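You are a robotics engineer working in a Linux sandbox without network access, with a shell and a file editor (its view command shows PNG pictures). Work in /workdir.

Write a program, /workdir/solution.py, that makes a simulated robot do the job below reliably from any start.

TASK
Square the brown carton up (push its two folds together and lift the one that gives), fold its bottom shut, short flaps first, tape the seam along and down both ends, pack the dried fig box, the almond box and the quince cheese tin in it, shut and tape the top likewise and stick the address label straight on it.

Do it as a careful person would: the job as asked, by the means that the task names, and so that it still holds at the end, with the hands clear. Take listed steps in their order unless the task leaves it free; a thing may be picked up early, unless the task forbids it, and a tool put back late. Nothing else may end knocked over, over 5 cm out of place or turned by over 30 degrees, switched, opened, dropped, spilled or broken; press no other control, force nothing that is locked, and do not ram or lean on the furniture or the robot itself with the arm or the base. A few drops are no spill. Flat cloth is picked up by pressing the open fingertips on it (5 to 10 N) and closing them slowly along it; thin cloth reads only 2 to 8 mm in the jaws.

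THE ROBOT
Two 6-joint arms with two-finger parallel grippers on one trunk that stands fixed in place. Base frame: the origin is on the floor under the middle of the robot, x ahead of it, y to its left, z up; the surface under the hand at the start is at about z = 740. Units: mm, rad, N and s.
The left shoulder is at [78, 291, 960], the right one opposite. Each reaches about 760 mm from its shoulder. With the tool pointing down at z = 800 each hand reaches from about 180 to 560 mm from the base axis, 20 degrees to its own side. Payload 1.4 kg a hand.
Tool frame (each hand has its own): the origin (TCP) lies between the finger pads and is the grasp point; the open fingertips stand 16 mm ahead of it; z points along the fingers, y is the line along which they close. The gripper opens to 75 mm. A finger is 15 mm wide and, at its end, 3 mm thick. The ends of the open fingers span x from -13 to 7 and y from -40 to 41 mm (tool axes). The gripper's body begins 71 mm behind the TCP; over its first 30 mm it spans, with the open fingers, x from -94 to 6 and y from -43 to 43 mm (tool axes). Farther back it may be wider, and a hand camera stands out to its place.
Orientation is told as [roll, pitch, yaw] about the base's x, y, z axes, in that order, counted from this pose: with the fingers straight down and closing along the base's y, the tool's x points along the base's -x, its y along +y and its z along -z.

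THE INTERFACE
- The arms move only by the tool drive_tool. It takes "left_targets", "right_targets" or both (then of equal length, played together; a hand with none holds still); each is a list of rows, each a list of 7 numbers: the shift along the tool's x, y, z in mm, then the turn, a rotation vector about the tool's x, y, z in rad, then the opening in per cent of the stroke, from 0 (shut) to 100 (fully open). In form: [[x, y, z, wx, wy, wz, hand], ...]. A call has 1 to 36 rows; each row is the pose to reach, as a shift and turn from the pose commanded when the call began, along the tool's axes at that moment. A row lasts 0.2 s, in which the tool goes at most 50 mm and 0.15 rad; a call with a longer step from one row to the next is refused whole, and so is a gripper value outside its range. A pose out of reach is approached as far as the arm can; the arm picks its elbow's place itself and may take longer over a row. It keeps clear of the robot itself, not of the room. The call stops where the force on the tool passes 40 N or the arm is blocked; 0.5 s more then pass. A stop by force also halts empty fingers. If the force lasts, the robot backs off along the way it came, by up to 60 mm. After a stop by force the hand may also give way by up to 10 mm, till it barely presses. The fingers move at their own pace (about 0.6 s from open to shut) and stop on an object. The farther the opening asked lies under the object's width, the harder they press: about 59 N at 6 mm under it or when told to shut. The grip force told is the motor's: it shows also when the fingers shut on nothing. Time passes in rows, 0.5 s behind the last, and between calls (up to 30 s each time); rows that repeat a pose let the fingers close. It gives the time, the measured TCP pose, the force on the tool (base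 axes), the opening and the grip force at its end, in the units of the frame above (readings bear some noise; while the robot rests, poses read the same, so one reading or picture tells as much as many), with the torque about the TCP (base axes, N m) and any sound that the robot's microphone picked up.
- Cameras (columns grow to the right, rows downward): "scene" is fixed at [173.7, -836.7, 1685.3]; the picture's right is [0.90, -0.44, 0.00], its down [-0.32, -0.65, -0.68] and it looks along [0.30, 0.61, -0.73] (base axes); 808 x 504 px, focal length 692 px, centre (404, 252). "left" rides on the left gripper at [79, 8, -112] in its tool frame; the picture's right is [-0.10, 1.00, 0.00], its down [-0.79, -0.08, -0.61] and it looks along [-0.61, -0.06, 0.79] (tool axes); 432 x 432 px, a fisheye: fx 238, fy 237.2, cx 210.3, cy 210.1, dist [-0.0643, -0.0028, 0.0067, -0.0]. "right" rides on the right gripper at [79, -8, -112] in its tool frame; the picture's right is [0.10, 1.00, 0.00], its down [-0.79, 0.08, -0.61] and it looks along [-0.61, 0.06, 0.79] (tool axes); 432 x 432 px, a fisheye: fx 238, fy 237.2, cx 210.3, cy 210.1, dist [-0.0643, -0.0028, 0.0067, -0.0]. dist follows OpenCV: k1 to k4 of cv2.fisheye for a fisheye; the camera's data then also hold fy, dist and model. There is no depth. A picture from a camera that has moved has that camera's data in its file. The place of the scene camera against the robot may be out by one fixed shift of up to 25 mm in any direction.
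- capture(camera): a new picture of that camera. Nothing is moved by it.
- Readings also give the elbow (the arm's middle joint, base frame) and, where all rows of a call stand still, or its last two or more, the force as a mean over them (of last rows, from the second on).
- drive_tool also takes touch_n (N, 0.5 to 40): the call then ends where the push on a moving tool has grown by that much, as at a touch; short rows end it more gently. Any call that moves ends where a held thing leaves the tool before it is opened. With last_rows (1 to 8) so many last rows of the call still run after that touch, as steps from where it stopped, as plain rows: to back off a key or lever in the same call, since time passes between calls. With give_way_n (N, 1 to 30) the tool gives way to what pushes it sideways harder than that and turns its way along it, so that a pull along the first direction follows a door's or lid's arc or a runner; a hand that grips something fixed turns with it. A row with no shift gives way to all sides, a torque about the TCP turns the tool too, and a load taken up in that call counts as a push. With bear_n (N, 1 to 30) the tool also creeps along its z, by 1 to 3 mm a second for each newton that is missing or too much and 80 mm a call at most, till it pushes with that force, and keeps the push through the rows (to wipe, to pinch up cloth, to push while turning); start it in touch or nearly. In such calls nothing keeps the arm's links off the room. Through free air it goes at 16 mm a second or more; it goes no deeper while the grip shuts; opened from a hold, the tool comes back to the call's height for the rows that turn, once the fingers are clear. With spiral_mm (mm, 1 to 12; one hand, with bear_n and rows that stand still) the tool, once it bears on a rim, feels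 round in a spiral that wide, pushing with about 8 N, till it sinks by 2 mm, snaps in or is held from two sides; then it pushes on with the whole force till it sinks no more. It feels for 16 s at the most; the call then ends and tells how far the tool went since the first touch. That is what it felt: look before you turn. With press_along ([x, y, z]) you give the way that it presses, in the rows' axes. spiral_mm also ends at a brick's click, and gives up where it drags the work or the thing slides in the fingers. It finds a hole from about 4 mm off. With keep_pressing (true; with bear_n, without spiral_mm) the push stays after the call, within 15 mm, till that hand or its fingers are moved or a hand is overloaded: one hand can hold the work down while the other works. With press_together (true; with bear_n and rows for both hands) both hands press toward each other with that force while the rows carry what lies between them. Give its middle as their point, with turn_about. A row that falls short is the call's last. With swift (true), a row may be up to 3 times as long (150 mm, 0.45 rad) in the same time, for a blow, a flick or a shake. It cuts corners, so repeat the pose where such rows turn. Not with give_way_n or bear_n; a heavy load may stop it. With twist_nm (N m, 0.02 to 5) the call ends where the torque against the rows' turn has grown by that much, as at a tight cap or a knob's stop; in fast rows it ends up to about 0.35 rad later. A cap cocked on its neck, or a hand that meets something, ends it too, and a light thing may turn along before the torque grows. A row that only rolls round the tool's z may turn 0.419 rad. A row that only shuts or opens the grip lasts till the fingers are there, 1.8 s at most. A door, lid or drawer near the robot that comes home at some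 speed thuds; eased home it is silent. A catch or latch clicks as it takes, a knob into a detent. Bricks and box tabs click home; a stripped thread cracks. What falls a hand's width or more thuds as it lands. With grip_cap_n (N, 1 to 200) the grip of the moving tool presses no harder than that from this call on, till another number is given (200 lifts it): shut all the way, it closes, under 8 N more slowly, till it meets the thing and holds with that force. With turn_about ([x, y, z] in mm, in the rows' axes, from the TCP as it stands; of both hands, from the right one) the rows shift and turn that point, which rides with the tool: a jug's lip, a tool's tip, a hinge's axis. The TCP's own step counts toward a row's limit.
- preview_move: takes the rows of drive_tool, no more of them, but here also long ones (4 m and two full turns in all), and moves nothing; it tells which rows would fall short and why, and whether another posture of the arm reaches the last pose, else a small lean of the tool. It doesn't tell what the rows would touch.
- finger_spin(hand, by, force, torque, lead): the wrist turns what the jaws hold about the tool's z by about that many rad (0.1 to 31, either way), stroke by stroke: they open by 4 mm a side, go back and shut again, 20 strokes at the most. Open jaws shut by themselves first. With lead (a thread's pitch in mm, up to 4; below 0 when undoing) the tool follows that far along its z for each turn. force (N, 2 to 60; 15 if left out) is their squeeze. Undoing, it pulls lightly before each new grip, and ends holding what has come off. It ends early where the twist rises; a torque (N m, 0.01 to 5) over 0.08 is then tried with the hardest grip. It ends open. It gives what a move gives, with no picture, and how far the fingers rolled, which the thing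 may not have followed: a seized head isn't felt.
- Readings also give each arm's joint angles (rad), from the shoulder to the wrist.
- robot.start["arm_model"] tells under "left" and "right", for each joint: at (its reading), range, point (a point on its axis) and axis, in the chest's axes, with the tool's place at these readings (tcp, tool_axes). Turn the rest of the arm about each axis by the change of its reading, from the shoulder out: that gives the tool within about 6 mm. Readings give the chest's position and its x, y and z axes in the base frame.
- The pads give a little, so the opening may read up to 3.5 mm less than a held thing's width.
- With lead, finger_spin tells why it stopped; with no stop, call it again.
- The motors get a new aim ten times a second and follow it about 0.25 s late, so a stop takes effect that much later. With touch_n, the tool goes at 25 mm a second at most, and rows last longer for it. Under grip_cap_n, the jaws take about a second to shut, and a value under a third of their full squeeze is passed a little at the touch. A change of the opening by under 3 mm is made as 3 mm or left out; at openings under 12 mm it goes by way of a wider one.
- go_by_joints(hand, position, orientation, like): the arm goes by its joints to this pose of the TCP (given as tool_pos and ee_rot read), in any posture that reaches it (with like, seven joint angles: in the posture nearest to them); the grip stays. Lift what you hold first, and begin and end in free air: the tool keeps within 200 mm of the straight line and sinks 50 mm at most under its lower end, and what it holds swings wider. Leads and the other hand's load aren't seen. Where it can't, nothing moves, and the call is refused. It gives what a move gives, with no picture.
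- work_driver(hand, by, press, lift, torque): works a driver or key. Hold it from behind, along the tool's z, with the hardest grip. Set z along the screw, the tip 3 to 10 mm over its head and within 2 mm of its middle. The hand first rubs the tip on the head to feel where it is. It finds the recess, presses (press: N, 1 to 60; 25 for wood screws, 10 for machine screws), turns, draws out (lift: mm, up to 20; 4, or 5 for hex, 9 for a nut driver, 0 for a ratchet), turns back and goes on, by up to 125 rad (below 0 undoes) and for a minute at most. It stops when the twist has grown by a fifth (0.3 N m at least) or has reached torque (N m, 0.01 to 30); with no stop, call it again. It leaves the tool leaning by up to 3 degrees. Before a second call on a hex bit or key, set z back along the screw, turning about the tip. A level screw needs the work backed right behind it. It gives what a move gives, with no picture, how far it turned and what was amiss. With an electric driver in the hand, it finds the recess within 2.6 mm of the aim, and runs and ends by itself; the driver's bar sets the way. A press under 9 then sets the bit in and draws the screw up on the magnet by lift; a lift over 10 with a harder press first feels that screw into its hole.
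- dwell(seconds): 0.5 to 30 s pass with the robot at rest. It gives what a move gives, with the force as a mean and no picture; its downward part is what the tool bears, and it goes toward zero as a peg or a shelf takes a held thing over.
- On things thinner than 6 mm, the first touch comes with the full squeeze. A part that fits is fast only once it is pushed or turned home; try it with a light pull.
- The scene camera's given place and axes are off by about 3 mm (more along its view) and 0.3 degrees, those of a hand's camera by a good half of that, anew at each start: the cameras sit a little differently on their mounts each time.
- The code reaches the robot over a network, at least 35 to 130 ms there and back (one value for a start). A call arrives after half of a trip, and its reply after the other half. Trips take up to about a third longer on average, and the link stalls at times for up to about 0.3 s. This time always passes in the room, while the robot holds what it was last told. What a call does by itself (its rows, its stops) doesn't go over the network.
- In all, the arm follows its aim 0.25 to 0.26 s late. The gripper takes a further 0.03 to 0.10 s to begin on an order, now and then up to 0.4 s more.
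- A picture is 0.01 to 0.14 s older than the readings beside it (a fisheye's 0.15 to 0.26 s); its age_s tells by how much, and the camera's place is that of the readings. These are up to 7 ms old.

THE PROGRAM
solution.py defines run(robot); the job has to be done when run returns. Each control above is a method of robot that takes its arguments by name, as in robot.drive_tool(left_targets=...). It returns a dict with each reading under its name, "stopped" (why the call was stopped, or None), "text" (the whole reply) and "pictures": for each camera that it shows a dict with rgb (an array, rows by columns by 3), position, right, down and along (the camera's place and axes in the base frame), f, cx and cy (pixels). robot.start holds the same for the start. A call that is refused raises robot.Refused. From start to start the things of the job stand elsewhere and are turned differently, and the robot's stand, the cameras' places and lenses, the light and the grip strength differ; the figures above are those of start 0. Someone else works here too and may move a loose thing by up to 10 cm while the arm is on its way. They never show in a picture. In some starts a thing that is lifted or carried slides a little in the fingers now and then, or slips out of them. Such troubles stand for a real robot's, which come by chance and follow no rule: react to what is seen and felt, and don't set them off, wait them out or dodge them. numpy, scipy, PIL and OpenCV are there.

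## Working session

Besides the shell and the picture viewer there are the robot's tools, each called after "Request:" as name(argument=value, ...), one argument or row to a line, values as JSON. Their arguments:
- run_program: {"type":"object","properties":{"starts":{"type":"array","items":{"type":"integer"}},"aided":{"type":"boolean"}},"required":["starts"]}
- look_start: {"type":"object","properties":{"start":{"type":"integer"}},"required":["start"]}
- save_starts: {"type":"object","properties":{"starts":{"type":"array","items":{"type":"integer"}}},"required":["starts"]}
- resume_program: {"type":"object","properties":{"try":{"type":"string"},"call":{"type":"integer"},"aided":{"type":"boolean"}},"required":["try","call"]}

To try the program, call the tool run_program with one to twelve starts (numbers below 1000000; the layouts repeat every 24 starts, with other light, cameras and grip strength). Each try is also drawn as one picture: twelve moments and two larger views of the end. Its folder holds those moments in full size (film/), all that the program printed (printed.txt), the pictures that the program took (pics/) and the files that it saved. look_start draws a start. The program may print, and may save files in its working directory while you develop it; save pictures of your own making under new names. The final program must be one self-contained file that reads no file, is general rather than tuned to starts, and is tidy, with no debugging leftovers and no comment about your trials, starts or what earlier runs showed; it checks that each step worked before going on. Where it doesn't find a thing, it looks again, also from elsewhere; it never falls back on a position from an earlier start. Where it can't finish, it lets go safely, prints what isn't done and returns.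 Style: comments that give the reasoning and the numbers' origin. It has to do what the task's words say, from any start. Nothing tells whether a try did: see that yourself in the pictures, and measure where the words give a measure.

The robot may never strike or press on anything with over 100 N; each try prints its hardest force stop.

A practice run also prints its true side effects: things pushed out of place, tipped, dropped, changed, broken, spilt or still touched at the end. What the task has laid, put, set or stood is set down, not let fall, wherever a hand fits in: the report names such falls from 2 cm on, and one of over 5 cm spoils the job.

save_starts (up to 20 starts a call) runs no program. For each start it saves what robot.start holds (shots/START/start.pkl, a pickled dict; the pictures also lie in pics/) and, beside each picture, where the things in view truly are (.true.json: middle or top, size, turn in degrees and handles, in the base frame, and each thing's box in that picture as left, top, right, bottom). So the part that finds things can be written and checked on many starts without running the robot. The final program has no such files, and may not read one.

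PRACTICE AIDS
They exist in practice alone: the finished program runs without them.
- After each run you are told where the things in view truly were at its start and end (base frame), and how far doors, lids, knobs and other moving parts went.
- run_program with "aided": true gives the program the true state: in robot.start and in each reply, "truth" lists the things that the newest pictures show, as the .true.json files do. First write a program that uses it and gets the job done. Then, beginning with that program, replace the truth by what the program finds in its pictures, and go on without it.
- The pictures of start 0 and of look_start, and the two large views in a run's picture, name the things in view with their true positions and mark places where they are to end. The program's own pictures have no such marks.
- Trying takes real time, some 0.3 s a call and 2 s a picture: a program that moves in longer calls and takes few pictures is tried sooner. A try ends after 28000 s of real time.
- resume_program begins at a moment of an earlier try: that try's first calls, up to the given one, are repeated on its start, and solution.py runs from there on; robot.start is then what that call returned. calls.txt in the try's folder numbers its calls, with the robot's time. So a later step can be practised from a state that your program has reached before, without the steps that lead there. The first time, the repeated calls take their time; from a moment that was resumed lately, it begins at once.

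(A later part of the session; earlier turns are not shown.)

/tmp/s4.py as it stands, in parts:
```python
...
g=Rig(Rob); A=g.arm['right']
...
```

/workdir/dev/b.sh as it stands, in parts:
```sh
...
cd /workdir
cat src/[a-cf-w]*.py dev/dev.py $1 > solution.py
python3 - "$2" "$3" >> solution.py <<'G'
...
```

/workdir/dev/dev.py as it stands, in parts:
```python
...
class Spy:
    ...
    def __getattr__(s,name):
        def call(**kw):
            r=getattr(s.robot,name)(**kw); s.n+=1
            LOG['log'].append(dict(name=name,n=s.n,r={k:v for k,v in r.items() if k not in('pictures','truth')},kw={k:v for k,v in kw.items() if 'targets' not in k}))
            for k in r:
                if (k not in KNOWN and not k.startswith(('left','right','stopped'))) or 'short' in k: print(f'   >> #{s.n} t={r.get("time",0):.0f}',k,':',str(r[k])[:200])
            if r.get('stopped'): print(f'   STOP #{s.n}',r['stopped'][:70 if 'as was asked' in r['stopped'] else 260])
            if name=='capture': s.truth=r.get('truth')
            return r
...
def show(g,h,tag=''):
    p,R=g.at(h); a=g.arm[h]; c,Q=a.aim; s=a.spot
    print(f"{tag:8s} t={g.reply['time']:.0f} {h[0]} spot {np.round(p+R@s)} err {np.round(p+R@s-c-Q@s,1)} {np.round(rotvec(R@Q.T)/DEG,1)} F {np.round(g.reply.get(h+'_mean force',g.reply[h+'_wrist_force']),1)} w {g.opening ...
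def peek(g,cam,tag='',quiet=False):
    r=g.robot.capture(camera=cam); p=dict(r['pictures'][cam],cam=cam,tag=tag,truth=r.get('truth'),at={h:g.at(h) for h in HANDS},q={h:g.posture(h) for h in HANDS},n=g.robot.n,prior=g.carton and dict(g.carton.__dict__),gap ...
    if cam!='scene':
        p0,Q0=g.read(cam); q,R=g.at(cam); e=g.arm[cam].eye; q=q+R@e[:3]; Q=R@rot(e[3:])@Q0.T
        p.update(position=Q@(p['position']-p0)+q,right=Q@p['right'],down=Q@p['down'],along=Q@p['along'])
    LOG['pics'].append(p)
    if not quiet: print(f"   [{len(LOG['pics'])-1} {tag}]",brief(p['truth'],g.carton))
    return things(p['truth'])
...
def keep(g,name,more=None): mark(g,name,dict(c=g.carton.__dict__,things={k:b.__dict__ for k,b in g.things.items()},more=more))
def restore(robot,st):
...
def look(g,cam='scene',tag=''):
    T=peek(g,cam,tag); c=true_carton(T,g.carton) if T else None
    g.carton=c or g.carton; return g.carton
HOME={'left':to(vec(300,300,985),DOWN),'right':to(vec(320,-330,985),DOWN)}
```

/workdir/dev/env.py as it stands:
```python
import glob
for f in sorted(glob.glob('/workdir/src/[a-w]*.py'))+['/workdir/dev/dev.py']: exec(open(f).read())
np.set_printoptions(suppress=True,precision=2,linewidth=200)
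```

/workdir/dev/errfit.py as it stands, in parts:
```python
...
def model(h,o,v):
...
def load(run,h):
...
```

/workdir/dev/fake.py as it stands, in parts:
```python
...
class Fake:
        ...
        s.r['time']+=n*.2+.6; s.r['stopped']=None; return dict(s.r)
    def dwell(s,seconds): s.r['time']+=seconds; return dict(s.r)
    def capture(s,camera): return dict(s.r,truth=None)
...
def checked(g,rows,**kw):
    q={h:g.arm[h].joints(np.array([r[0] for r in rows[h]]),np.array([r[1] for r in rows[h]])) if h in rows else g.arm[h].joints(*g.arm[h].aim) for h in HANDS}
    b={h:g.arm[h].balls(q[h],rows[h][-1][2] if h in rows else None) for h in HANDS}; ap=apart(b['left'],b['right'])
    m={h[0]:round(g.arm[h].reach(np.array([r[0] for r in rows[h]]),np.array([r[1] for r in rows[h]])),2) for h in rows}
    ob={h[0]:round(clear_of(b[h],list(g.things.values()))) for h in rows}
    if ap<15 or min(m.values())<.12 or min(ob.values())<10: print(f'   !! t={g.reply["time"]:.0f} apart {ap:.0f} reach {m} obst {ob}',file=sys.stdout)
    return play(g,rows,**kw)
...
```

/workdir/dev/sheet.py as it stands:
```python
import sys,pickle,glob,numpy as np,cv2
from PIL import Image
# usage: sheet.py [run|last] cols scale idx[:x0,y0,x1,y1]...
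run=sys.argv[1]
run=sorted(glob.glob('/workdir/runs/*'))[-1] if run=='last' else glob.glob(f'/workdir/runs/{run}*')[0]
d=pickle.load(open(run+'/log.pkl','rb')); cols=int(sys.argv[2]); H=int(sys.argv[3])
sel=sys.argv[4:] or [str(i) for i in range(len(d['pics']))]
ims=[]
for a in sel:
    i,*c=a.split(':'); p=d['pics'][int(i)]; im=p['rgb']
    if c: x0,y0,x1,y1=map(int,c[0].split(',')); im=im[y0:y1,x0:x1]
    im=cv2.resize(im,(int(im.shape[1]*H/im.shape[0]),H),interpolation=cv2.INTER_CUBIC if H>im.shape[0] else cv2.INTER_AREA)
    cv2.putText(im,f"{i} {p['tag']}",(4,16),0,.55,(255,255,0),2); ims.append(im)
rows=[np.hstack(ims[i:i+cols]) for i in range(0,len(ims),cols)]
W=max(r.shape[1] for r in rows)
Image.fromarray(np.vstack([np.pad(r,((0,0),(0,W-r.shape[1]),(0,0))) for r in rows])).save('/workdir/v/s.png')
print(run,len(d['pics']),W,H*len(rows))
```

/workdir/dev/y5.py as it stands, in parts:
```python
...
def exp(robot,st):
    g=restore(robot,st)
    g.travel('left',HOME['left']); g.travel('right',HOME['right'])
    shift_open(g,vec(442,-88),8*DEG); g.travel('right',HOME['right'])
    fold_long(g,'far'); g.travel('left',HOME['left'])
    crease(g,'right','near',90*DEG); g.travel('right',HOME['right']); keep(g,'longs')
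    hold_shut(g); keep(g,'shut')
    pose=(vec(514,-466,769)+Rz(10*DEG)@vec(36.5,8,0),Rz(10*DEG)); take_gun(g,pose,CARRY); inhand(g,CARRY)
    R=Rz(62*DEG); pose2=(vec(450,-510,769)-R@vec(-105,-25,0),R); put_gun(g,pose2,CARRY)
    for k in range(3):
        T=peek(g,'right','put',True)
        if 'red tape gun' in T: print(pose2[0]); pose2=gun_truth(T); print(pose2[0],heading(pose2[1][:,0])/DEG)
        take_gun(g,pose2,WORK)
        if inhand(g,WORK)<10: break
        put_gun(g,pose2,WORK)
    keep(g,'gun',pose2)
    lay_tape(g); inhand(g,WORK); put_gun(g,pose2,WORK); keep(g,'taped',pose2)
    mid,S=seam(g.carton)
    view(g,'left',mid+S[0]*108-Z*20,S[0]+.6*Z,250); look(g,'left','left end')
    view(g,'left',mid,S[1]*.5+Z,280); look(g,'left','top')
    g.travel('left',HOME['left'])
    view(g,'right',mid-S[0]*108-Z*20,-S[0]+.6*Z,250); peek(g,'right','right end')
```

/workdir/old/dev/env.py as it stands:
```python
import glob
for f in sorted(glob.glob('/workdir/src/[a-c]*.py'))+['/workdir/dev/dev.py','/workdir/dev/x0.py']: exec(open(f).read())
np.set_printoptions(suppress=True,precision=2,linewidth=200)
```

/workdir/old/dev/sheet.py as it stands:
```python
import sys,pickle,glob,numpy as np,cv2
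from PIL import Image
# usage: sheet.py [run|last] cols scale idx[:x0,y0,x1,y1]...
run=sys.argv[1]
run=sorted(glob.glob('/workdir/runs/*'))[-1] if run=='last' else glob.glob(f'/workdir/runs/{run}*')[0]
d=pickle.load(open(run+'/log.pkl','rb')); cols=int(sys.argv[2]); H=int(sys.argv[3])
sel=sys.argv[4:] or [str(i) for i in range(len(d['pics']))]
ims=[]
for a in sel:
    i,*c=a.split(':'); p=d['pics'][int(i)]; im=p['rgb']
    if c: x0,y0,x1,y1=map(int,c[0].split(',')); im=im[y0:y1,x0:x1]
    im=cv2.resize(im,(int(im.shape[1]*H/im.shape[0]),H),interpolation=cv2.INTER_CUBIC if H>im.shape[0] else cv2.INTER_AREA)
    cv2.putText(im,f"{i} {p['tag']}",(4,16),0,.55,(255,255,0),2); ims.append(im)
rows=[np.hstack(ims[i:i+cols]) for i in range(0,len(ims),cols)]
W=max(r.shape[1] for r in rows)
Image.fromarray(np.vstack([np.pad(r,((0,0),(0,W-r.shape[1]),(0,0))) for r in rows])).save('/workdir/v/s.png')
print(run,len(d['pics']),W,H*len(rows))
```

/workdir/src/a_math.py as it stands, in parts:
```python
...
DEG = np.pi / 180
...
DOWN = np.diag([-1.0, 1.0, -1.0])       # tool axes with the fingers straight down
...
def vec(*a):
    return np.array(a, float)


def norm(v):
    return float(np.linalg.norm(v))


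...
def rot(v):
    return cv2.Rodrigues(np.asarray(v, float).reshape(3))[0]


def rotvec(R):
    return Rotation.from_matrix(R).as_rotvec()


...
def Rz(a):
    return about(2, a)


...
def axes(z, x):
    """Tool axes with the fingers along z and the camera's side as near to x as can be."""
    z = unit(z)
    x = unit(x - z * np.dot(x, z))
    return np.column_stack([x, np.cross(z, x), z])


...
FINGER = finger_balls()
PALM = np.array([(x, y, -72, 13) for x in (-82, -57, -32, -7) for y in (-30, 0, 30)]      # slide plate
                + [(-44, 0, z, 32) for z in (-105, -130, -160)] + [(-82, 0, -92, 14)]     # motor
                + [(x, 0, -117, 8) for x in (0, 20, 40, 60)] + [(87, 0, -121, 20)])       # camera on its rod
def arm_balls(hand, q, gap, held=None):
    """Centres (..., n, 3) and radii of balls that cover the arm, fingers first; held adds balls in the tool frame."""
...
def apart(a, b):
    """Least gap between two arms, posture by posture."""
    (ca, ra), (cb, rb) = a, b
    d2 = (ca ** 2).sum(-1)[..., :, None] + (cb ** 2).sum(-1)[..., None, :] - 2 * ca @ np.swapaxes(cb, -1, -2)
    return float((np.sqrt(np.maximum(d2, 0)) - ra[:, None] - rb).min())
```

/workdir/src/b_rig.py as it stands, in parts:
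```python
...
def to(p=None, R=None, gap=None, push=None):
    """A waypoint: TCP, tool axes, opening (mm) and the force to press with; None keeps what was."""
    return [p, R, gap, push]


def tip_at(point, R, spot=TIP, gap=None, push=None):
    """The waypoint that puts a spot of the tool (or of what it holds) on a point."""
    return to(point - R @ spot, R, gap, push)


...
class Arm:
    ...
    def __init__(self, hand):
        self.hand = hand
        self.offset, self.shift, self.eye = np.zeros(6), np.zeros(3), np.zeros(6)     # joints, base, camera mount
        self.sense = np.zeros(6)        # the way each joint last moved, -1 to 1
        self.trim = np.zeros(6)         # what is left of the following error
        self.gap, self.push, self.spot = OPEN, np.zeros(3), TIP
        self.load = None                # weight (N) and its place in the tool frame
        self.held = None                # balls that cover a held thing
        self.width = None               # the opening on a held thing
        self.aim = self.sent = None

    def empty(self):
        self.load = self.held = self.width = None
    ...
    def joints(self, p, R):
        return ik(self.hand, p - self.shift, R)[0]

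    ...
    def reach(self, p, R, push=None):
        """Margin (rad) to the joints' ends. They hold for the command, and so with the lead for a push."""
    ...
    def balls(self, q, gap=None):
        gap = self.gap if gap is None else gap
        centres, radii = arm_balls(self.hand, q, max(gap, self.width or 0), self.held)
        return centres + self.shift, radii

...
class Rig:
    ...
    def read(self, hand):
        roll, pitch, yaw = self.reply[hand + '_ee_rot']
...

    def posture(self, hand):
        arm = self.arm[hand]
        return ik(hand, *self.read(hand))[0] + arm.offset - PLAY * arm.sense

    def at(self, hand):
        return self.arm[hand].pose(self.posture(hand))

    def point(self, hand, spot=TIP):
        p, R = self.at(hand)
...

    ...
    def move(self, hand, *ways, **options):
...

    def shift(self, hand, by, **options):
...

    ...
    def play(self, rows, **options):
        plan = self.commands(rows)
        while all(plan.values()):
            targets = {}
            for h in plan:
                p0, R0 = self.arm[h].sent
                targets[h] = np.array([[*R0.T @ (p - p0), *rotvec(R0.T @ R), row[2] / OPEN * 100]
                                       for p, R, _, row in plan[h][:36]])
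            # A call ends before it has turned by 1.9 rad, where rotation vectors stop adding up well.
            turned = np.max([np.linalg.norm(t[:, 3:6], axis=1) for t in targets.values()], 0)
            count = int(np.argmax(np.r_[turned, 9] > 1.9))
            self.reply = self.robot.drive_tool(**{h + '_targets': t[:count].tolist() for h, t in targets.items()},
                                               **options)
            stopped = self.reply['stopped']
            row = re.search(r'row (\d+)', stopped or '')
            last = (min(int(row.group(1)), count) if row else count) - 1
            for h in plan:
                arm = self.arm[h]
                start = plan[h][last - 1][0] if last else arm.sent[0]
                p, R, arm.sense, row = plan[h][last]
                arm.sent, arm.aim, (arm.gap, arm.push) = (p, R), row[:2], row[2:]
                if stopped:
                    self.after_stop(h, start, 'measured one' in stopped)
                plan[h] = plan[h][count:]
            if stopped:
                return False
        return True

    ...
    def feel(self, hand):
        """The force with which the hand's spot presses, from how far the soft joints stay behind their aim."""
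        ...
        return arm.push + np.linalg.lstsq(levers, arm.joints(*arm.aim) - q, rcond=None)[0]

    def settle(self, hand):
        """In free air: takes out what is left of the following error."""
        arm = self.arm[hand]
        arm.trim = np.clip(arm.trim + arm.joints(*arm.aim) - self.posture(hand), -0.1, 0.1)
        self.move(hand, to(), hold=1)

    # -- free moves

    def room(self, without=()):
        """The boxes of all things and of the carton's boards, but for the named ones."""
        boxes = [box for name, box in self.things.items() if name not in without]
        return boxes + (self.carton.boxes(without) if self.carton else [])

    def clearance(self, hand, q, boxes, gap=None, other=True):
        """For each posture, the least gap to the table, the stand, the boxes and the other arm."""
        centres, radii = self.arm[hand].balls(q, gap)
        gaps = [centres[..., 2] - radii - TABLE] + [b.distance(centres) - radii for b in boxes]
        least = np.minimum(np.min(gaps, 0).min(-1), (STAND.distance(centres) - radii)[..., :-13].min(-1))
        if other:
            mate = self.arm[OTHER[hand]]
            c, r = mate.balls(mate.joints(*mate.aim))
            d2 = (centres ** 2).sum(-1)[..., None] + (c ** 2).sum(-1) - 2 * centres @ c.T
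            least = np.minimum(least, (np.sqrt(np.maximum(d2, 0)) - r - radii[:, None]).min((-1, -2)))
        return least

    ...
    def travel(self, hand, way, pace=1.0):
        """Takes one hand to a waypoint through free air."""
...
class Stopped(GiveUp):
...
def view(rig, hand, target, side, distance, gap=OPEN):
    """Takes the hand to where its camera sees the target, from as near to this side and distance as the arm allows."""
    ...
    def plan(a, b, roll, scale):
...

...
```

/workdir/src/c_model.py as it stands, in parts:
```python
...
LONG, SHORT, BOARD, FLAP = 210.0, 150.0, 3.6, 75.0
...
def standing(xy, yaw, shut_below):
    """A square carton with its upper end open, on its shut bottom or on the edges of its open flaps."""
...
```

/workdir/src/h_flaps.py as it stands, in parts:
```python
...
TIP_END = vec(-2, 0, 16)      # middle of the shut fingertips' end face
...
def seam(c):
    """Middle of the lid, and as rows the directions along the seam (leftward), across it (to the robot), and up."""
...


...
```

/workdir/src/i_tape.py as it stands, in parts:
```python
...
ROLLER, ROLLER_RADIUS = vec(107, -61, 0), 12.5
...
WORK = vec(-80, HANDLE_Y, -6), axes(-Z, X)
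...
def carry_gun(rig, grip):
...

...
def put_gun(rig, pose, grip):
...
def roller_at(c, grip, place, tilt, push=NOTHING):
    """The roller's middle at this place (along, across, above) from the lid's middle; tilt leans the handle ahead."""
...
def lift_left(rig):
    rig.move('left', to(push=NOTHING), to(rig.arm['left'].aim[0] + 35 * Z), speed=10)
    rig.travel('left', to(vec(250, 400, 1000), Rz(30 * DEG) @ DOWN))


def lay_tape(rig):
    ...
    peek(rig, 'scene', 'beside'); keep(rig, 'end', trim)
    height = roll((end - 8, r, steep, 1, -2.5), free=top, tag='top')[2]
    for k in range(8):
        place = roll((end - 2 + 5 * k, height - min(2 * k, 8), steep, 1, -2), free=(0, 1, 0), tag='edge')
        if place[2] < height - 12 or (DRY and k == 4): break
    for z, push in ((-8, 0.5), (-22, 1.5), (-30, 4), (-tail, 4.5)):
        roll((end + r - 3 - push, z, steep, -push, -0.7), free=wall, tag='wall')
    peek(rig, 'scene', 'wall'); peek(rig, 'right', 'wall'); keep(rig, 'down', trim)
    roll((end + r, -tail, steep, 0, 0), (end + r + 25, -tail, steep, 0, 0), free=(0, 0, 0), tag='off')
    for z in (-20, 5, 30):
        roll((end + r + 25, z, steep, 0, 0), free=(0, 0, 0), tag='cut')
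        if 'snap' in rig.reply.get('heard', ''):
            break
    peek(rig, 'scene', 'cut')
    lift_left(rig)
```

View /workdir/v/s.png

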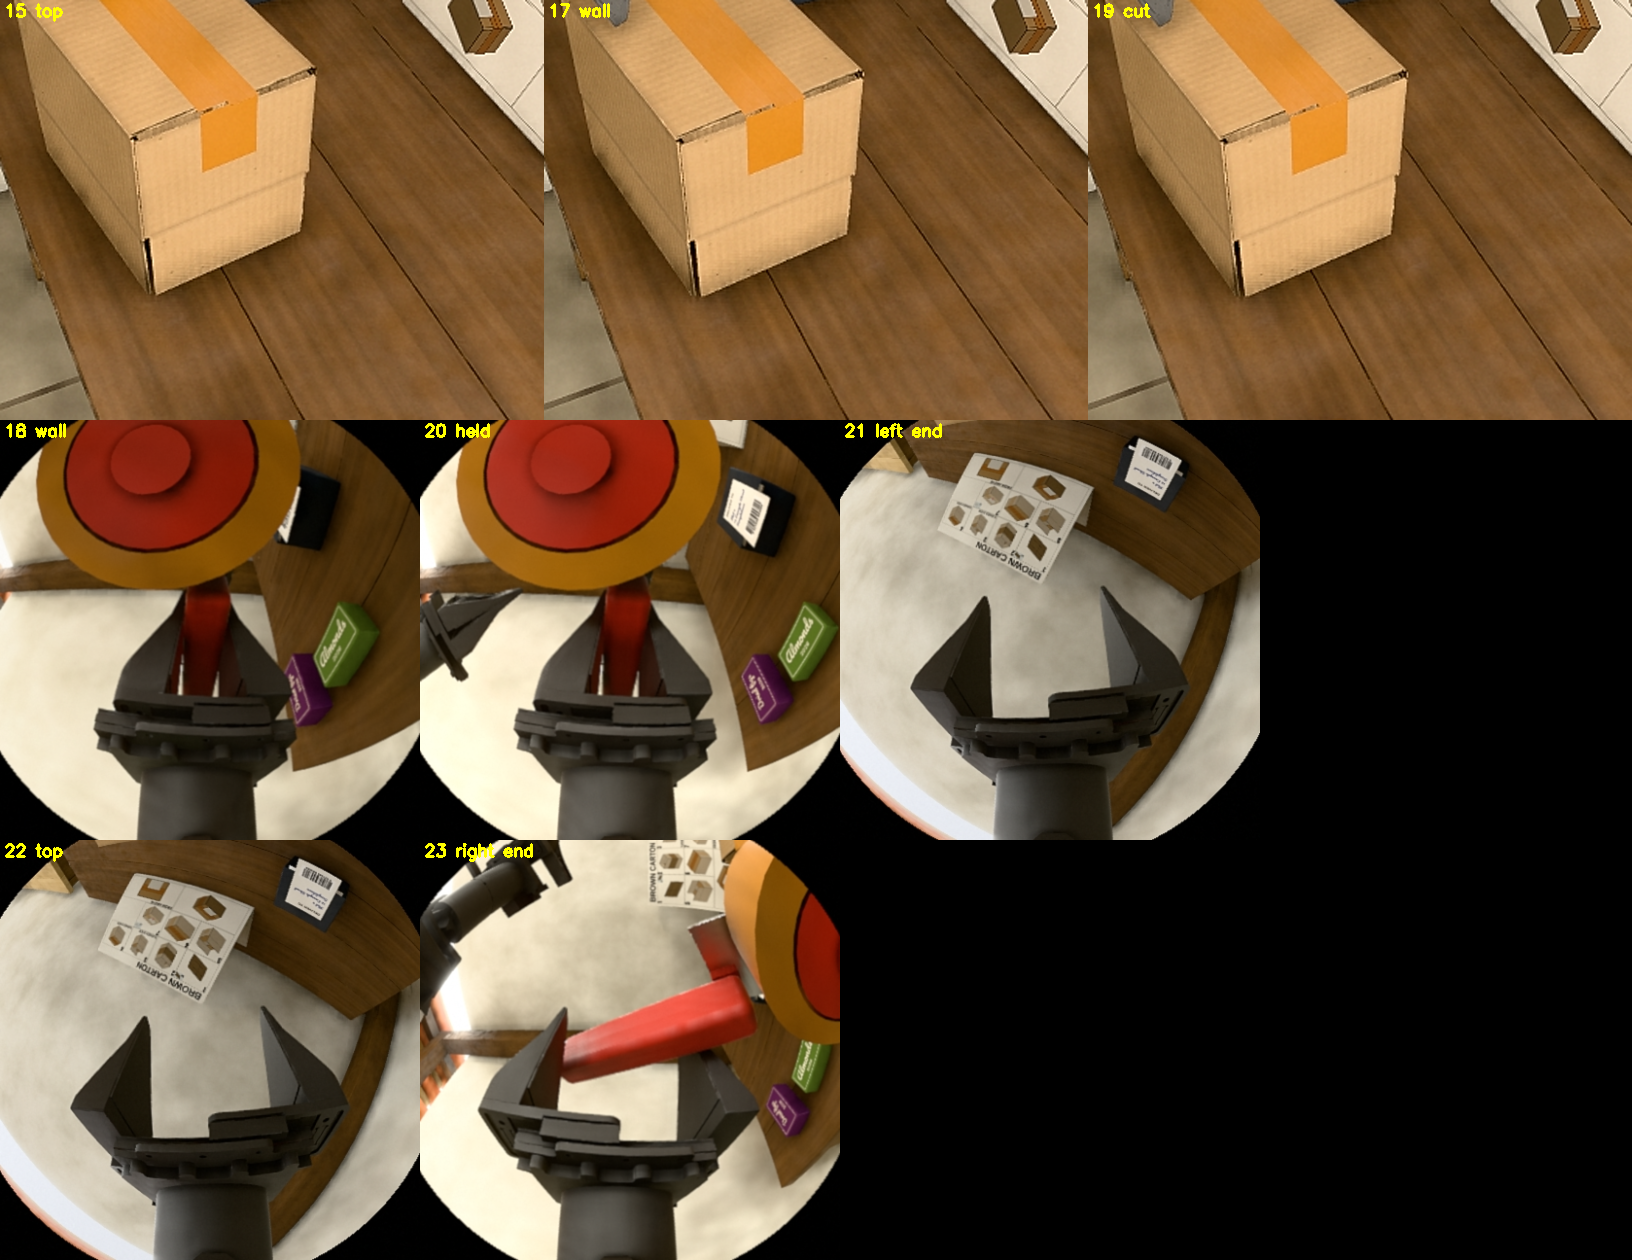

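View /workdir/runs/052_start6/film.png

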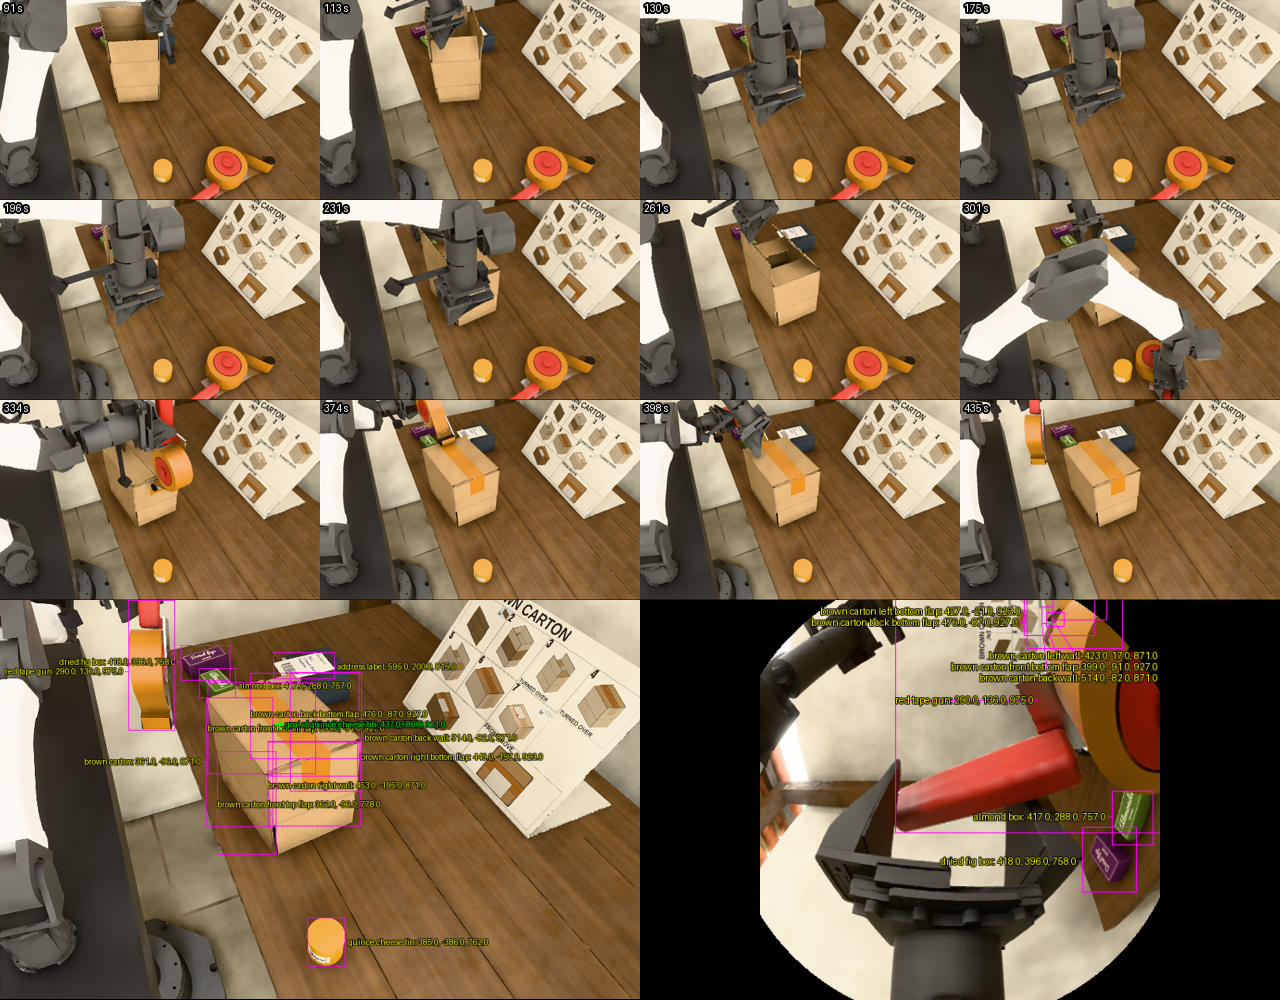

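```bash
cd /workdir && python3 - <<'E'
import pickle,numpy as np
L=pickle.load(open('runs/052_start6/log.pkl','rb'))
for e in L['log']:
    if 184<=e['n']<=190:
        r=e['r']; print(e['n'],e['name'],r.get('left_tool_pos'),r.get('right_tool_pos'),r.get('left_elbow'),r.get('right_elbow'),r.get('stopped'))
        if e['n'] in (186,188): print(r['text'][:1500])
E
```

```text
184 capture None None None None None
185 drive_tool [368.6, -61.8, 984.0] [412.3, 239.5, 981.3] [135.8, 218.8, 1208.0] [141.9, -45.9, 1054.1] None
186 drive_tool [428.4, 264.6, 1096.9] [411.9, 239.7, 982.0] [45.1, 300.0, 1222.0] [141.9, -45.9, 1054.1] None
time: 413.2
left_tool_pos: [428.4, 264.6, 1096.9]
left_ee_rot: [-0.526, -0.623, 0.64]
left_wrist_force: [2.3, -0.4, 0.9]
left_moment: [0.02, -0.08, -0.09]
left_grip_width: 0.0
left_grasp_force: 43.9
left_joint angles: [-0.009, -0.133, 0.0, 1.662, 0.827, 1.464, 0.504]
left_elbow: [45.1, 300.0, 1222.0]
left hand out of reach, approached as far as the arm can: row 13 (row 13: the arm would meet the other arm; short by 36.0 mm and 0.105 rad)
right_tool_pos: [411.9, 239.7, 982.0]
right_ee_rot: [-1.525, 0.07, 1.731]
right_wrist_force: [0.8, 0.2, -6.0]
right_moment: [0.39, 0.02, -0.01]
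right_grip_width: 21.8
right_grasp_force: 56.7
right_joint angles: [1.257, 1.208, 0.0, 0.841, -0.379, 2.667, -1.55]
right_elbow: [141.9, -45.9, 1054.1]
left joints allow a turn about the tool's z of: [0.0, -1.571]
chest position: [-0.0, -0.0, 960.0]
chest axes: [[1.0, 0.0, -0.0001], [0.0, 1.0, 0.0], [0.0001, 0.0, 1.0]]
187 capture None None None None None
188 drive_tool [428.3, 264.6, 1096.9] [411.9, 239.8, 982.4] [45.1, 300.0, 1222.0] [141.9, -45.9, 1054.1] None
time: 415.0
left_tool_pos: [428.3, 264.6, 1096.9]
left_ee_rot: [-0.524, -0.623, 0.641]
left_wrist_force: [2.8, -0.1, 1.1]
left_moment: [0.0, -0.04, -0.05]
left_grip_width: 0.0
left_grasp_force: 43.3
left_joint angles: [-0.009, -0.133, 0.0, 1.662, 0.827, 1.466, 0.504]
left_elbow: [45.1, 300.0, 1222.0]
right_tool_pos: [411.9, 239.8, 982.4]
right_ee_rot: [-1.525, 0.068, 1.732]
right_wrist_force: [0.5, -0.4, -6.1]
right_moment: [0.38, -0.01, -0.06]
right_grip_width: 21.8
right_grasp_force: 56.8
right_joint angles: [1.257, 1.208, 0.0, 0.841, -0.379, 2.667, -1.55]
right_elbow: [141.9, -45.9, 1054.1]
right hand out of reach, approached as far as the arm can: row 1 (row 1: the arm would meet the other arm; short by 20.0 mm and 0.087 rad)
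right joints allow a turn about the tool's z of: [0.0, -0.349]
chest position: [-0.0, -0.0, 960.0]
chest axes: [[1.0, 0.0, -0.0001], [0.0, 1.0, 0.0], [0.0001, 0.0, 1.0]]
189 drive_tool [428.3, 264.6, 1096.8] [411.9, 239.8, 982.5] [45.1, 300.0, 1222.0] [141.9, -45.9, 1054.1] None
190 drive_tool [428.3, 264.6, 1096.8] [416.8, 254.0, 1014.1] [45.1, 300.0, 1222.0] [146.1, -33.1, 1004.0] None
```

```bash
cd /workdir && cat > /tmp/g3.py <<'E'
exec(open('/workdir/dev/env.py').read())
L=pickle.load(open('runs/052_start6/log.pkl','rb'))
J=lambda r,h:np.delete(np.array(r[h+'_joint angles']),2)
for e in L['log']:
    r=e['r']
    if 'left_tool_pos' not in r: continue
    a=arm_balls('left',J(r,'left'),r['left_grip_width']); b=arm_balls('right',J(r,'right'),r['right_grip_width'])
    d=np.linalg.norm(a[0][:,None]-b[0][None],axis=-1)-a[1][:,None]-b[1]
    i,j=np.unravel_index(d.argmin(),d.shape); n=len(a[1])
    msg=[l for l in r['text'].split('\n') if 'out of reach' in l]
    if d.min()<60 or msg: print(e['n'],round(d.min()),i-n,j-n,np.round(a[0][i]),np.round(b[0][j]),[m[:5]+m[55:200] for m in msg])
print(n,len(FINGER),len(PALM))
E
python3 /tmp/g3.py; python3 - <<'E'
import pickle
s=pickle.load(open('/workdir/shots/6/start.pkl','rb')); print(s['arm_model'].keys(), s['arm_model']['left'].keys() if isinstance(s['arm_model']['left'],dict) else '')
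E
```

```text
156 37 -37 -23 [ 396.  -87. 1080.] [ 386. -134. 1119.] []
164 28 -14 -6 [ 231.  -26. 1037.] [ 189.   45. 1069.] []
165 27 -14 -6 [ 233.  -25. 1041.] [ 189.   45. 1069.] []
166 41 -14 -6 [ 237.  -28. 1018.] [ 189.   45. 1069.] []
167 41 -14 -6 [ 235.  -27. 1016.] [ 189.   45. 1069.] []
169 44 -14 -6 [ 235.  -27. 1016.] [ 187.   50. 1066.] []
170 45 -14 -6 [ 235.  -27. 1016.] [ 188.   53. 1065.] []
171 47 -14 -6 [ 236.  -27. 1016.] [ 187.   57. 1061.] []
172 47 -14 -7 [ 236.  -27. 1016.] [ 171.   21. 1086.] []
173 45 -14 -7 [ 236.  -26. 1015.] [ 172.   24. 1081.] []
174 41 -14 -7 [ 236.  -27. 1015.] [ 173.   24. 1077.] []
175 39 -14 -7 [ 236.  -27. 1015.] [ 171.   27. 1068.] []
176 38 -14 -7 [ 236.  -27. 1015.] [ 172.   28. 1064.] []
177 32 -14 -7 [ 237.  -28. 1015.] [ 175.   33. 1045.] []
180 26 -14 -9 [ 237.  -28. 1015.] [ 146.  -35. 1013.] []
181 28 -14 -9 [ 237.  -28. 1015.] [ 145.  -39. 1029.] []
182 33 -14 -9 [ 237.  -28. 1015.] [ 144.  -42. 1041.] []
183 38 -14 -9 [ 237.  -28. 1015.] [ 142.  -46. 1053.] []
185 33 -14 -9 [ 238.  -28. 1048.] [ 142.  -46. 1054.] []
186 46 -14 -1 [ 286.  234. 1131.] [ 242.  262. 1041.] ['left n: row 13 (row 13: the arm would meet the other arm; short by 36.0 mm and 0.105 rad)']
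188 46 -14 -1 [ 286.  234. 1131.] [ 242.  262. 1041.] ['rightan: row 1 (row 1: the arm would meet the other arm; short by 20.0 mm and 0.087 rad)']
189 46 -14 -1 [ 286.  234. 1131.] [ 242.  262. 1041.] ['rightan: row 1 (row 1: the arm would meet the other arm; short by 22.0 mm and 0.122 rad)']
190 28 -14 -1 [ 286.  234. 1131.] [ 245.  273. 1066.] ['rightan: row 1 (row 1: the arm is stretched; short by 6.0 mm and 0.035 rad)']
191 27 -14 -1 [ 286.  234. 1131.] [ 246.  275. 1067.] ['rightan: row 1 (row 1: the arm would meet the other arm; short by 5.0 mm and 0.0 rad)']
192 27 -14 -1 [ 286.  234. 1131.] [ 246.  275. 1067.] ['rightan: row 1 (row 1: the arm is stretched; short by 22.0 mm and 0.07 rad)']
193 27 -14 -1 [ 286.  234. 1131.] [ 247.  275. 1068.] []
194 24 -12 -1 [  71.  300. 1025.] [ 168.  267. 1055.] []
195 10 -11 -1 [ 102.  298. 1090.] [ 177.  265. 1048.] ['left n: row 5 (row 5: the arm would meet the other arm; short by 28.0 mm and 0.105 rad)']
196 10 -11 -1 [ 102.  298. 1090.] [ 177.  265. 1048.] []
198 10 -11 -1 [ 102.  298. 1090.] [ 178.  265. 1048.] ['left n: row 1 (row 1: the arm would meet the other arm; short by 13.0 mm and 0.07 rad)']
199 10 -11 -1 [ 102.  298. 1090.] [ 178.  265. 1048.] ['left n: row 1 (row 1: the arm would meet the other arm; short by 11.0 mm and 0.105 rad)']
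200 10 -11 -1 [ 102.  298. 1090.] [ 178.  265. 1048.] ['left n: row 1 (row 1: the arm would meet the other arm; short by 17.0 mm and 0.105 rad)']
201 10 -11 -1 [ 102.  298. 1090.] [ 178.  265. 1048.] []
203 11 -11 -1 [  93.  282. 1091.] [ 177.  264. 1050.] ['left n: row 10 (row 10: the arm would meet the other arm; short by 10.0 mm and 0.052 rad)']
204 12 -11 -1 [  93.  278. 1091.] [ 178.  263. 1051.] ['left n: row 3 (row 3: the arm would meet the other arm; short by 4.0 mm and 0.035 rad)']
205 10 -11 -1 [  93.  278. 1091.] [ 174.  233. 1093.] ['rightan: row 3 (row 3: joint 6 at its end (1 is at the shoulder); short by 10.0 mm and 0.052 rad)']
206 10 -11 -1 [  93.  278. 1091.] [ 174.  232. 1094.] []
80 23 21
dict_keys(['left', 'right']) dict_keys(['at', 'range', 'point', 'axis', 'slides', 'tcp', 'tool_axes'])
```

```bash
cd /workdir
cat > /tmp/s6.py <<'E'
exec(open('/tmp/s4.py').read().split('for shut in')[0])
Lf=g.arm['left']; Lf.spot=TIP_END; rng=np.random.default_rng(1); carry_gun(g,WORK)
for shut,x,y,yaw in ((False,442,-88,8),(True,455,-110,7)):
  c=standing((x,y),yaw*DEG,shut); mid,S=seam(c)
  for name,pts in (('wall',[(a-14,r,86),(a+r+10,0,86),(a+r,-55,86)]),('cut',[(a-14,r,86),(a+r+10,0,86),(a+r,-55,86),(a+r,-55,60),(a+r,-55,45),(a+r,-55,31),(a+r+25,-55,31)]),('cutonly',[(a+r,-55,60),(a+r,-55,45),(a+r,-55,31),(a+r+25,-55,31)])):
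    W=[roller_at(c,WORK,vec(t,0,z),th*DEG) for t,z,th in pts]; print([round(A.reach(w[0],w[1]),2) for w in W])
    B=A.balls(A.joints(np.array([w[0] for w in W]),np.array([w[1] for w in W])),22)
    def ev(v):
        at,off,lx,ly,ty=v
        if abs(at)>92 or abs(off)>62 or np.hypot(lx,ly)>34: return -1e3
        R=rot(vec(lx,ly,0)*DEG)@Rz(ty*DEG)@DOWN; w=tip_at(mid+S[0]*at+S[1]*off,R); mm=Lf.reach(w[0],w[1],-12*Z)
        if mm<.1: return -500+mm
        return apart(Lf.balls(Lf.joints(w[0],w[1]),0),B)
    V=rng.uniform([-92,-60,-35,-35,-150],[92,60,35,35,120],(500,5)); top=sorted(((ev(v),tuple(v)) for v in V))[-3:]
    for best in top:
        for k in range(250):
            v=np.array(best[1])+rng.normal(0,1,5)*[15,12,6,6,15]; best=max(best,(ev(v),tuple(v)))
        print(shut,name,round(best[0]),np.round(best[1]).astype(int))
E
python3 /tmp/s6.py
```

```text
[0.31, 0.28, 0.28]
False wall 44 [  1  60 -14 -30  -5]
False wall 36 [ 45  61  -5 -18 -85]
False wall 38 [-13  47 -23 -24 -86]
[0.31, 0.28, 0.28, 0.32, 0.37, 0.42, 0.39]
False cut 0 [ 17  46  -9 -28 -77]
False cut 0 [ 60  54   1 -28 -70]
False cut -2 [ 62  60  10 -33  44]
[0.32, 0.37, 0.42, 0.39]
False cutonly -1 [ 30  42  -4 -30 -74]
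False cutonly 2 [ -2  62 -15 -21 -86]
False cutonly 0 [ 31  57 -10 -20 -99]
[0.33, 0.3, 0.31]
True wall 52 [-19  31 -14 -25   6]
True wall 52 [ 15  58 -10 -15  -3]
True wall 49 [ -40  -17  -30  -13 -154]
[0.33, 0.3, 0.31, 0.35, 0.4, 0.46, 0.43]
True cut 15 [-10  54  -7 -28   8]
True cut 16 [  55   52   -1   -5 -164]
True cut 17 [ 36  57  -4 -27 -22]
[0.35, 0.4, 0.46, 0.43]
True cutonly 7 [-41  30  -7 -33  56]
True cutonly 16 [ 21  60 -12 -19 -50]
True cutonly 16 [ 40  56  -5 -28 -15]
```

```bash
cd /workdir && python3 - <<'E'
s=open('src/b_rig.py').read()
s=s.replace("""            stopped = self.reply['stopped']
            row =""","""            short = [str(text) for key, text in self.reply.items() if 'out of reach' in key]
            stopped = self.reply['stopped'] = self.reply['stopped'] or ' '.join(short)
            row =""")
s=s.replace("""        arm = self.arm[hand]
        if reset:
            arm.sent, arm.push = self.read(hand), np.zeros(3)
        else:
            line = arm.sent[0] - start
            arm.sent = start + line * ((self.read(hand)[0] - start) @ line) / max(line @ line, 1e-9), arm.sent[1]
""","""        arm, (p, R) = self.arm[hand], self.read(hand)
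        arm.unsure = True
        if reset:
            arm.sent, arm.push = (p, R), np.zeros(3)
        else:
            line, spin = arm.sent[0] - start[0], rotvec(start[1].T @ arm.sent[1])
            got = ((p - start[0]) @ line + 9e4 * rotvec(start[1].T @ R) @ spin) / max(line @ line + 9e4 * spin @ spin, 1e-9)
            arm.sent = start[0] + line * got, start[1] @ rot(spin * np.clip(got, 0, 1))
""")
s=s.replace("start = plan[h][last - 1][0] if last else arm.sent[0]","start = plan[h][last - 1][:2] if last else arm.sent")
s=s.replace("""        self.aim = self.sent = None
""","""        self.aim = self.sent = None
        self.unsure = False             # a stop has left the robot's command only roughly known
""")
s=s.replace("""            least = np.minimum(least, (np.sqrt(np.maximum(d2, 0)) - r - radii[:, None]).min((-1, -2)))
""","""            # The robot itself refuses rows that bring these balls within some 20 mm.
            least = np.minimum(least, (np.sqrt(np.maximum(d2, 0)) - r - radii[:, None]).min((-1, -2)) - 20)
""")
s=s.replace("""    # -- free moves
""","""    def anchor(self, hand):
        \"\"\"In free air: sets the robot's command to a known pose, as all rows count from it.\"\"\"
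        arm = self.arm[hand]
        self.reply = self.robot.go_by_joints(hand=hand, position=arm.sent[0].tolist(), like=self.reply[hand + '_joint angles'],
                                             orientation=Rotation.from_matrix(arm.sent[1] @ DOWN).as_euler('xyz').tolist())
        arm.unsure = False

    # -- free moves
""")
open('src/b_rig.py','w').write(s)
s=open('src/i_tape.py').read()
i=s.index("    roll((end + r, -tail, steep, 0, 0), (end + r + 25")
s=s[:i]+'''    cut(rig, roll)


def cut(rig, roll):
    c, end, r, tail, steep = rig.carton, LONG / 2 + BOARD, ROLLER_RADIUS, 55, 86
    wall = (0, 1, 1)
    roll((end + r - 2, -tail, steep, 0, 0), free=wall, tag='ease')
    lift_left(rig)
    for tilt, inside in ((60, 2), (44, 2), (36, 4), (29, 7), (22, 10)):
        roll((end + r - inside, -tail - (steep - tilt) / 12, tilt, -0.7, 0), free=wall, speed=8, tag=f'cut{tilt}')
        look(rig, 'scene', 'cut')
        if 'snap' in rig.reply.get('heard', ''):
            break
    roll((end + r + 35, -tail, tilt, 0, 0), free=(0, 0, 0), tag='away')
'''
s=s.replace("to(vec(250, 400, 1000), Rz(30 * DEG) @ DOWN)","to(vec(330, 440, 1280), axes(vec(1, 0.3, -0.3), -Z))")
open('src/i_tape.py','w').write(s)
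s=open('dev/dev.py').read()
s=s.replace("or 'short' in k:","or 'short' in k or 'out of reach' in k:")
open('dev/dev.py','w').write(s)
s=open('dev/fake.py').read()
s=s.replace("    def dwell(","    def go_by_joints(s,**k): return dict(s.r)\n    def dwell(").replace("if ap<15","if ap<30")
open('dev/fake.py','w').write(s)
E
cat > dev/y6.py <<'E'
def exp(robot,st):
    g=restore(robot,st); c=g.carton; middle,S=seam(c); trim=np.array(g.more)
    def roll(*stages, free=(1, 1, 1), speed=5, tag=''):
        g.move('right', *[roller_at(c, WORK, vec(t, 0, z) + trim, tilt * DEG, vec(ahead, 0, up)) for t, z, tilt, ahead, up in stages], speed=speed, turn=0.06, hold=1)
        place = S @ (g.point('right', g.arm['right'].spot) - middle); error = place - vec(stages[-1][0], 0, stages[-1][1])
        print(f'{tag:6s} t={g.reply["time"]:.0f} at {np.round(place,1)} err {np.round(error,1)} feel {np.round(S@g.feel("right"),1)} trim {np.round(trim)}')
        trim[:] = np.clip(trim - 0.8 * error * free, -12, 12)
    cut(g,roll)
    pose2=(vec(482,-397,769),Rz(62*DEG)); put_gun(g,pose2,WORK)
    show(g,'right','before'); g.anchor('right'); show(g,'right','anchor'); g.shift('right',20*Z,hold=2); show(g,'right','moved')
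    keep(g,'taped',pose2)
    mid,S=seam(g.carton); g.travel('right',HOME['right'])
    view(g,'left',mid+S[0]*108-Z*20,S[0]+.6*Z,250); look(g,'left','left end')
    view(g,'left',mid,S[1]*.5+Z,280); look(g,'left','top')
    g.travel('left',HOME['left'])
    view(g,'right',mid-S[0]*108-Z*20,-S[0]+.6*Z,250); peek(g,'right','right end')
E
time dev/B dev/y6.py 052 down 30
```

```text
ease   t=1 at [117.8   5.1 -35.5] err [-1.3  5.1 19.5] feel [-0.9 -1.1 -3.1] trim [-1.  4. -7.]
cut60  t=12 at [106.3  -3.6 -41.9] err [-12.8  -3.6  15.3] feel [-0.6 -0.1 -3.4] trim [ -1.  -0. -12.]
cut44  t=14 at [106.4  -2.3 -46.5] err [-12.7  -2.3  12. ] feel [-0.3 -0.  -3.8] trim [ -1.   3. -12.]
cut36  t=15 at [107.9  -3.1 -47.4] err [-9.2 -3.1 11.7] feel [-0.2 -0.  -4.3] trim [ -1.   4. -12.]
cut29  t=17 at [107.   -2.3 -48. ] err [-7.1 -2.3 11.7] feel [ 0.   0.2 -4.2] trim [ -1.   7. -12.]
cut22  t=19 at [106.7  -2.5 -47.6] err [-4.4 -2.5 12.7] feel [ 0.2  0.2 -4.1] trim [ -1.   9. -12.]
away   t=21 at [163.8   2.1 -45.1] err [7.7 2.1 9.9] feel [ 0.3 -0.9 -4.1] trim [ -1.  11. -12.]
   !! t=34 apart 511 reach {'r': 0.41} obst {'r': -31}
== mark taped call 17 t=36resume 052_start6 call 179

real	0m2.870s
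user	0m2.740s
sys	0m0.308s
```

Request:
resume_program(
  try="052_start6",
  call=179,
  aided=true,
)

```text
start 6: the program ran to its end; ended at 479 s after 39 calls; force stops 0; side effects: none; picture: runs/053_start6/film.png
truly, at the start (base frame, mm): dried fig box middle [353.0, 113.0, 758.0], turned -84.0 degrees; brown carton inside top [440.0, -55.0, 818.0], turned -90.0 degrees; almond box middle [417.0, 288.0, 757.0], turned -80.0 degrees; quince cheese tin middle [385.0, -385.0, 762.0], turned -90.0 degrees; address label middle [595.0, 200.0, 815.0], turned -90.0 degrees; brown carton back bottom flap middle [396.0, -205.0, 751.0], turned to 0.0 degrees (shut 90.0, open 0.0); brown carton right bottom flap middle [400.0, -235.0, 744.0], turned to -0.0 degrees (shut 90.0, open 0.0); brown carton back wall middle [490.0, -205.0, 751.0], turned to 178.0 degrees (shut 90.0, open 0.0); brown carton front bottom flap middle [396.0, -55.0, 742.0], turned to 0.0 degrees (shut 90.0, open 0.0); brown carton right wall middle [490.0, -235.0, 744.0], turned to 2.0 degrees (shut 90.0, open 0.0); brown carton left bottom flap middle [400.0, -25.0, 748.0], turned to 0.0 degrees (shut 90.0, open 0.0); brown carton left wall middle [490.0, -25.0, 748.0], turned to 2.0 degrees (shut 90.0, open 0.0); brown carton back top flap middle [584.0, -205.0, 751.0], turned to 0.0 degrees (shut 90.0, open 0.0); brown carton right top flap middle [580.0, -235.0, 744.0], turned to -0.0 degrees (shut 90.0, open 0.0); label feeder middle [621.0, 200.0, 777.0], turned -90.0 degrees; brown carton front top flap middle [584.0, -55.0, 742.0], turned to 0.0 degrees (shut 90.0, open 0.0)
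truly, at the end (base frame, mm): brown carton middle [366.0, -136.0, 871.0], turned -79.0 degrees; dried fig box middle [418.0, 396.0, 758.0], turned 10.0 degrees; brown carton inside top [441.0, -122.0, 921.0], turned -79.0 degrees; almond box middle [417.0, 288.0, 757.0], turned -80.0 degrees; quince cheese tin middle [385.0, -386.0, 762.0], turned -91.0 degrees; address label middle [595.0, 200.0, 815.0], turned -90.0 degrees; brown carton right wall middle [462.0, -230.0, 871.0], turned to 87.4 degrees (shut 90.0, open 0.0); brown carton right bottom flap middle [456.0, -193.0, 923.0], turned to 90.5 degrees (shut 90.0, open 0.0); red tape gun middle [467.0, -431.0, 769.0], turned 61.0 degrees; brown carton right top flap middle [461.0, -230.0, 782.0], turned to -0.0 degrees (shut 90.0, open 0.0); brown carton front bottom flap middle [403.0, -129.0, 927.0], turned to 90.3 degrees (shut 90.0, open 0.0); brown carton back bottom flap middle [480.0, -121.0, 927.0], turned to 90.0 degrees (shut 90.0, open 0.0); brown carton back wall middle [518.0, -114.0, 871.0], turned to 92.6 degrees (shut 90.0, open 0.0); brown carton front top flap middle [366.0, -136.0, 778.0], turned to 0.6 degrees (shut 90.0, open 0.0); brown carton left bottom flap middle [428.0, -58.0, 923.0], turned to 90.1 degrees (shut 90.0, open 0.0); brown carton left wall middle [422.0, -20.0, 871.0], turned to 87.4 degrees (shut 90.0, open 0.0)
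truly, parts that move: brown carton back bottom flap turns from 90 (shut) to 0 (open) degrees: 0 at the start, -6 to 90.3 on the way, 90 at the end; brown carton right bottom flap turns from 90 (shut) to 0 (open) degrees: -0 at the start, -0 to 90.7 on the way, 90.5 at the end; brown carton back wall turns from 90 (shut) to 0 (open) degrees: 178 at the start, 92.2 to 178 on the way, 92.6 at the end; brown carton front bottom flap turns from 90 (shut) to 0 (open) degrees: 0 at the start, -0.2 to 90.3 on the way, 90.3 at the end; brown carton right wall turns from 90 (shut) to 0 (open) degrees: 2 at the start, 2 to 87.8 on the way, 87.4 at the end; brown carton left bottom flap turns from 90 (shut) to 0 (open) degrees: 0 at the start, 0 to 92.7 on the way, 90.1 at the end; brown carton left wall turns from 90 (shut) to 0 (open) degrees: 2 at the start, 2 to 87.8 on the way, 87.4 at the end; brown carton back top flap turns from 90 (shut) to 0 (open) degrees: 0 at the start, 0 to 0 on the way, 0 at the end
```

```bash
cd /workdir && dev/L 190; python3 dev/sheet.py last 3 420 -3 -2 -1
```

```text
ease   t=400 at [117.6   4.6 -54.2] err [-1.5  4.6  0.8] feel [ 0.   0.1 -0.9] trim [-1.  4. -7.]
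   >> #181 t=403 left hand out of reach, approached as far as the arm can : row 11 (row 11: the arm would meet the other arm; short by 7.0 mm and 0.0 rad)
cut60  t=411 at [107.7   2.3 -66.4] err [-11.4   2.3  -9.3] feel [0.8 0.7 0.2] trim [-1.  0. -8.]
   [0 cut] c=[ 439 -101  871] yaw 9.6 skew 87 UP n90 l90 f90 r90 LOW n1 l0 f? r?
cut44  t=414 at [106.8  -0.7 -60.7] err [-12.3  -0.7  -2.2] feel [0.6 1.  0.6] trim [-1. -2. -1.]
   [1 cut] c=[ 439 -104  871] yaw 10.1 skew 87 UP n90 l90 f90 r90 LOW n1 l0 f? r?
cut36  t=415 at [105.7   0.  -60.2] err [-11.4   0.   -1.1] feel [0.3 1.  0.4] trim [-1. -1.  1.]
   [2 cut] c=[ 439 -107  871] yaw 10.4 skew 87 UP n90 l90 f90 r90 LOW n1 l0 f? r?
cut29  t=417 at [104.4  -1.1 -59.9] err [-9.7 -1.1 -0.1] feel [0.2 1.1 0.2] trim [-1. -1.  2.]
   [3 cut] c=[ 440 -115  871] yaw 10.6 skew 87 UP n90 l90 f90 r90 LOW n1 l0 f? r?
cut22  t=419 at [104.3  -2.6 -58.3] err [-6.8 -2.6  2.1] feel [ 0.   1.6 -0. ] trim [-1. -0.  2.]
   [4 cut] c=[ 442 -125  871] yaw 10.7 skew 87 UP n90 l90 f90 r90 LOW n1 l0 f? r?
away   t=422 at [153.2   1.3 -52.5] err [-2.9  1.3  2.5] feel [ 0.  -0.2 -0.4] trim [-1.  2.  1.]
   >> #194 t=428 heard : snap
before   t=437 r spot [ 460. -478.  811.] err [-6.2  2.2 -6.3] [ 1.1  1.3 -0.5] F [-4.8  3.1 -1.9] w 49.8
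anchor   t=438 r spot [ 460. -478.  812.] err [-6.   2.1 -5.3] [ 1.1  1.2 -0.5] F [-1.6  1.4 -1.4] w 49.8
moved    t=439 r spot [ 460. -478.  832.] err [-6.   2.2 -5.3] [ 1.1  1.2 -0.5] F [ 0.   0.  -2.5] w 49.8
== mark taped call 201 t=439
   [5 left end] c=[ 442 -125  871] yaw 10.6 skew 87 UP n90 l90 f90 r90 LOW n? l0 f? r-0
   [6 top] c=[ 442 -125  871] yaw 10.6 skew 87 UP n90 l90 f90 r90 LOW n1 l? f? r-0
   [7 right end] c=[ 442 -125  871] yaw 10.6 skew 87 UP n90 l90 f90 r90 LOW n1 l? f? r-0
/workdir/runs/053_start6 8 1260 420
```

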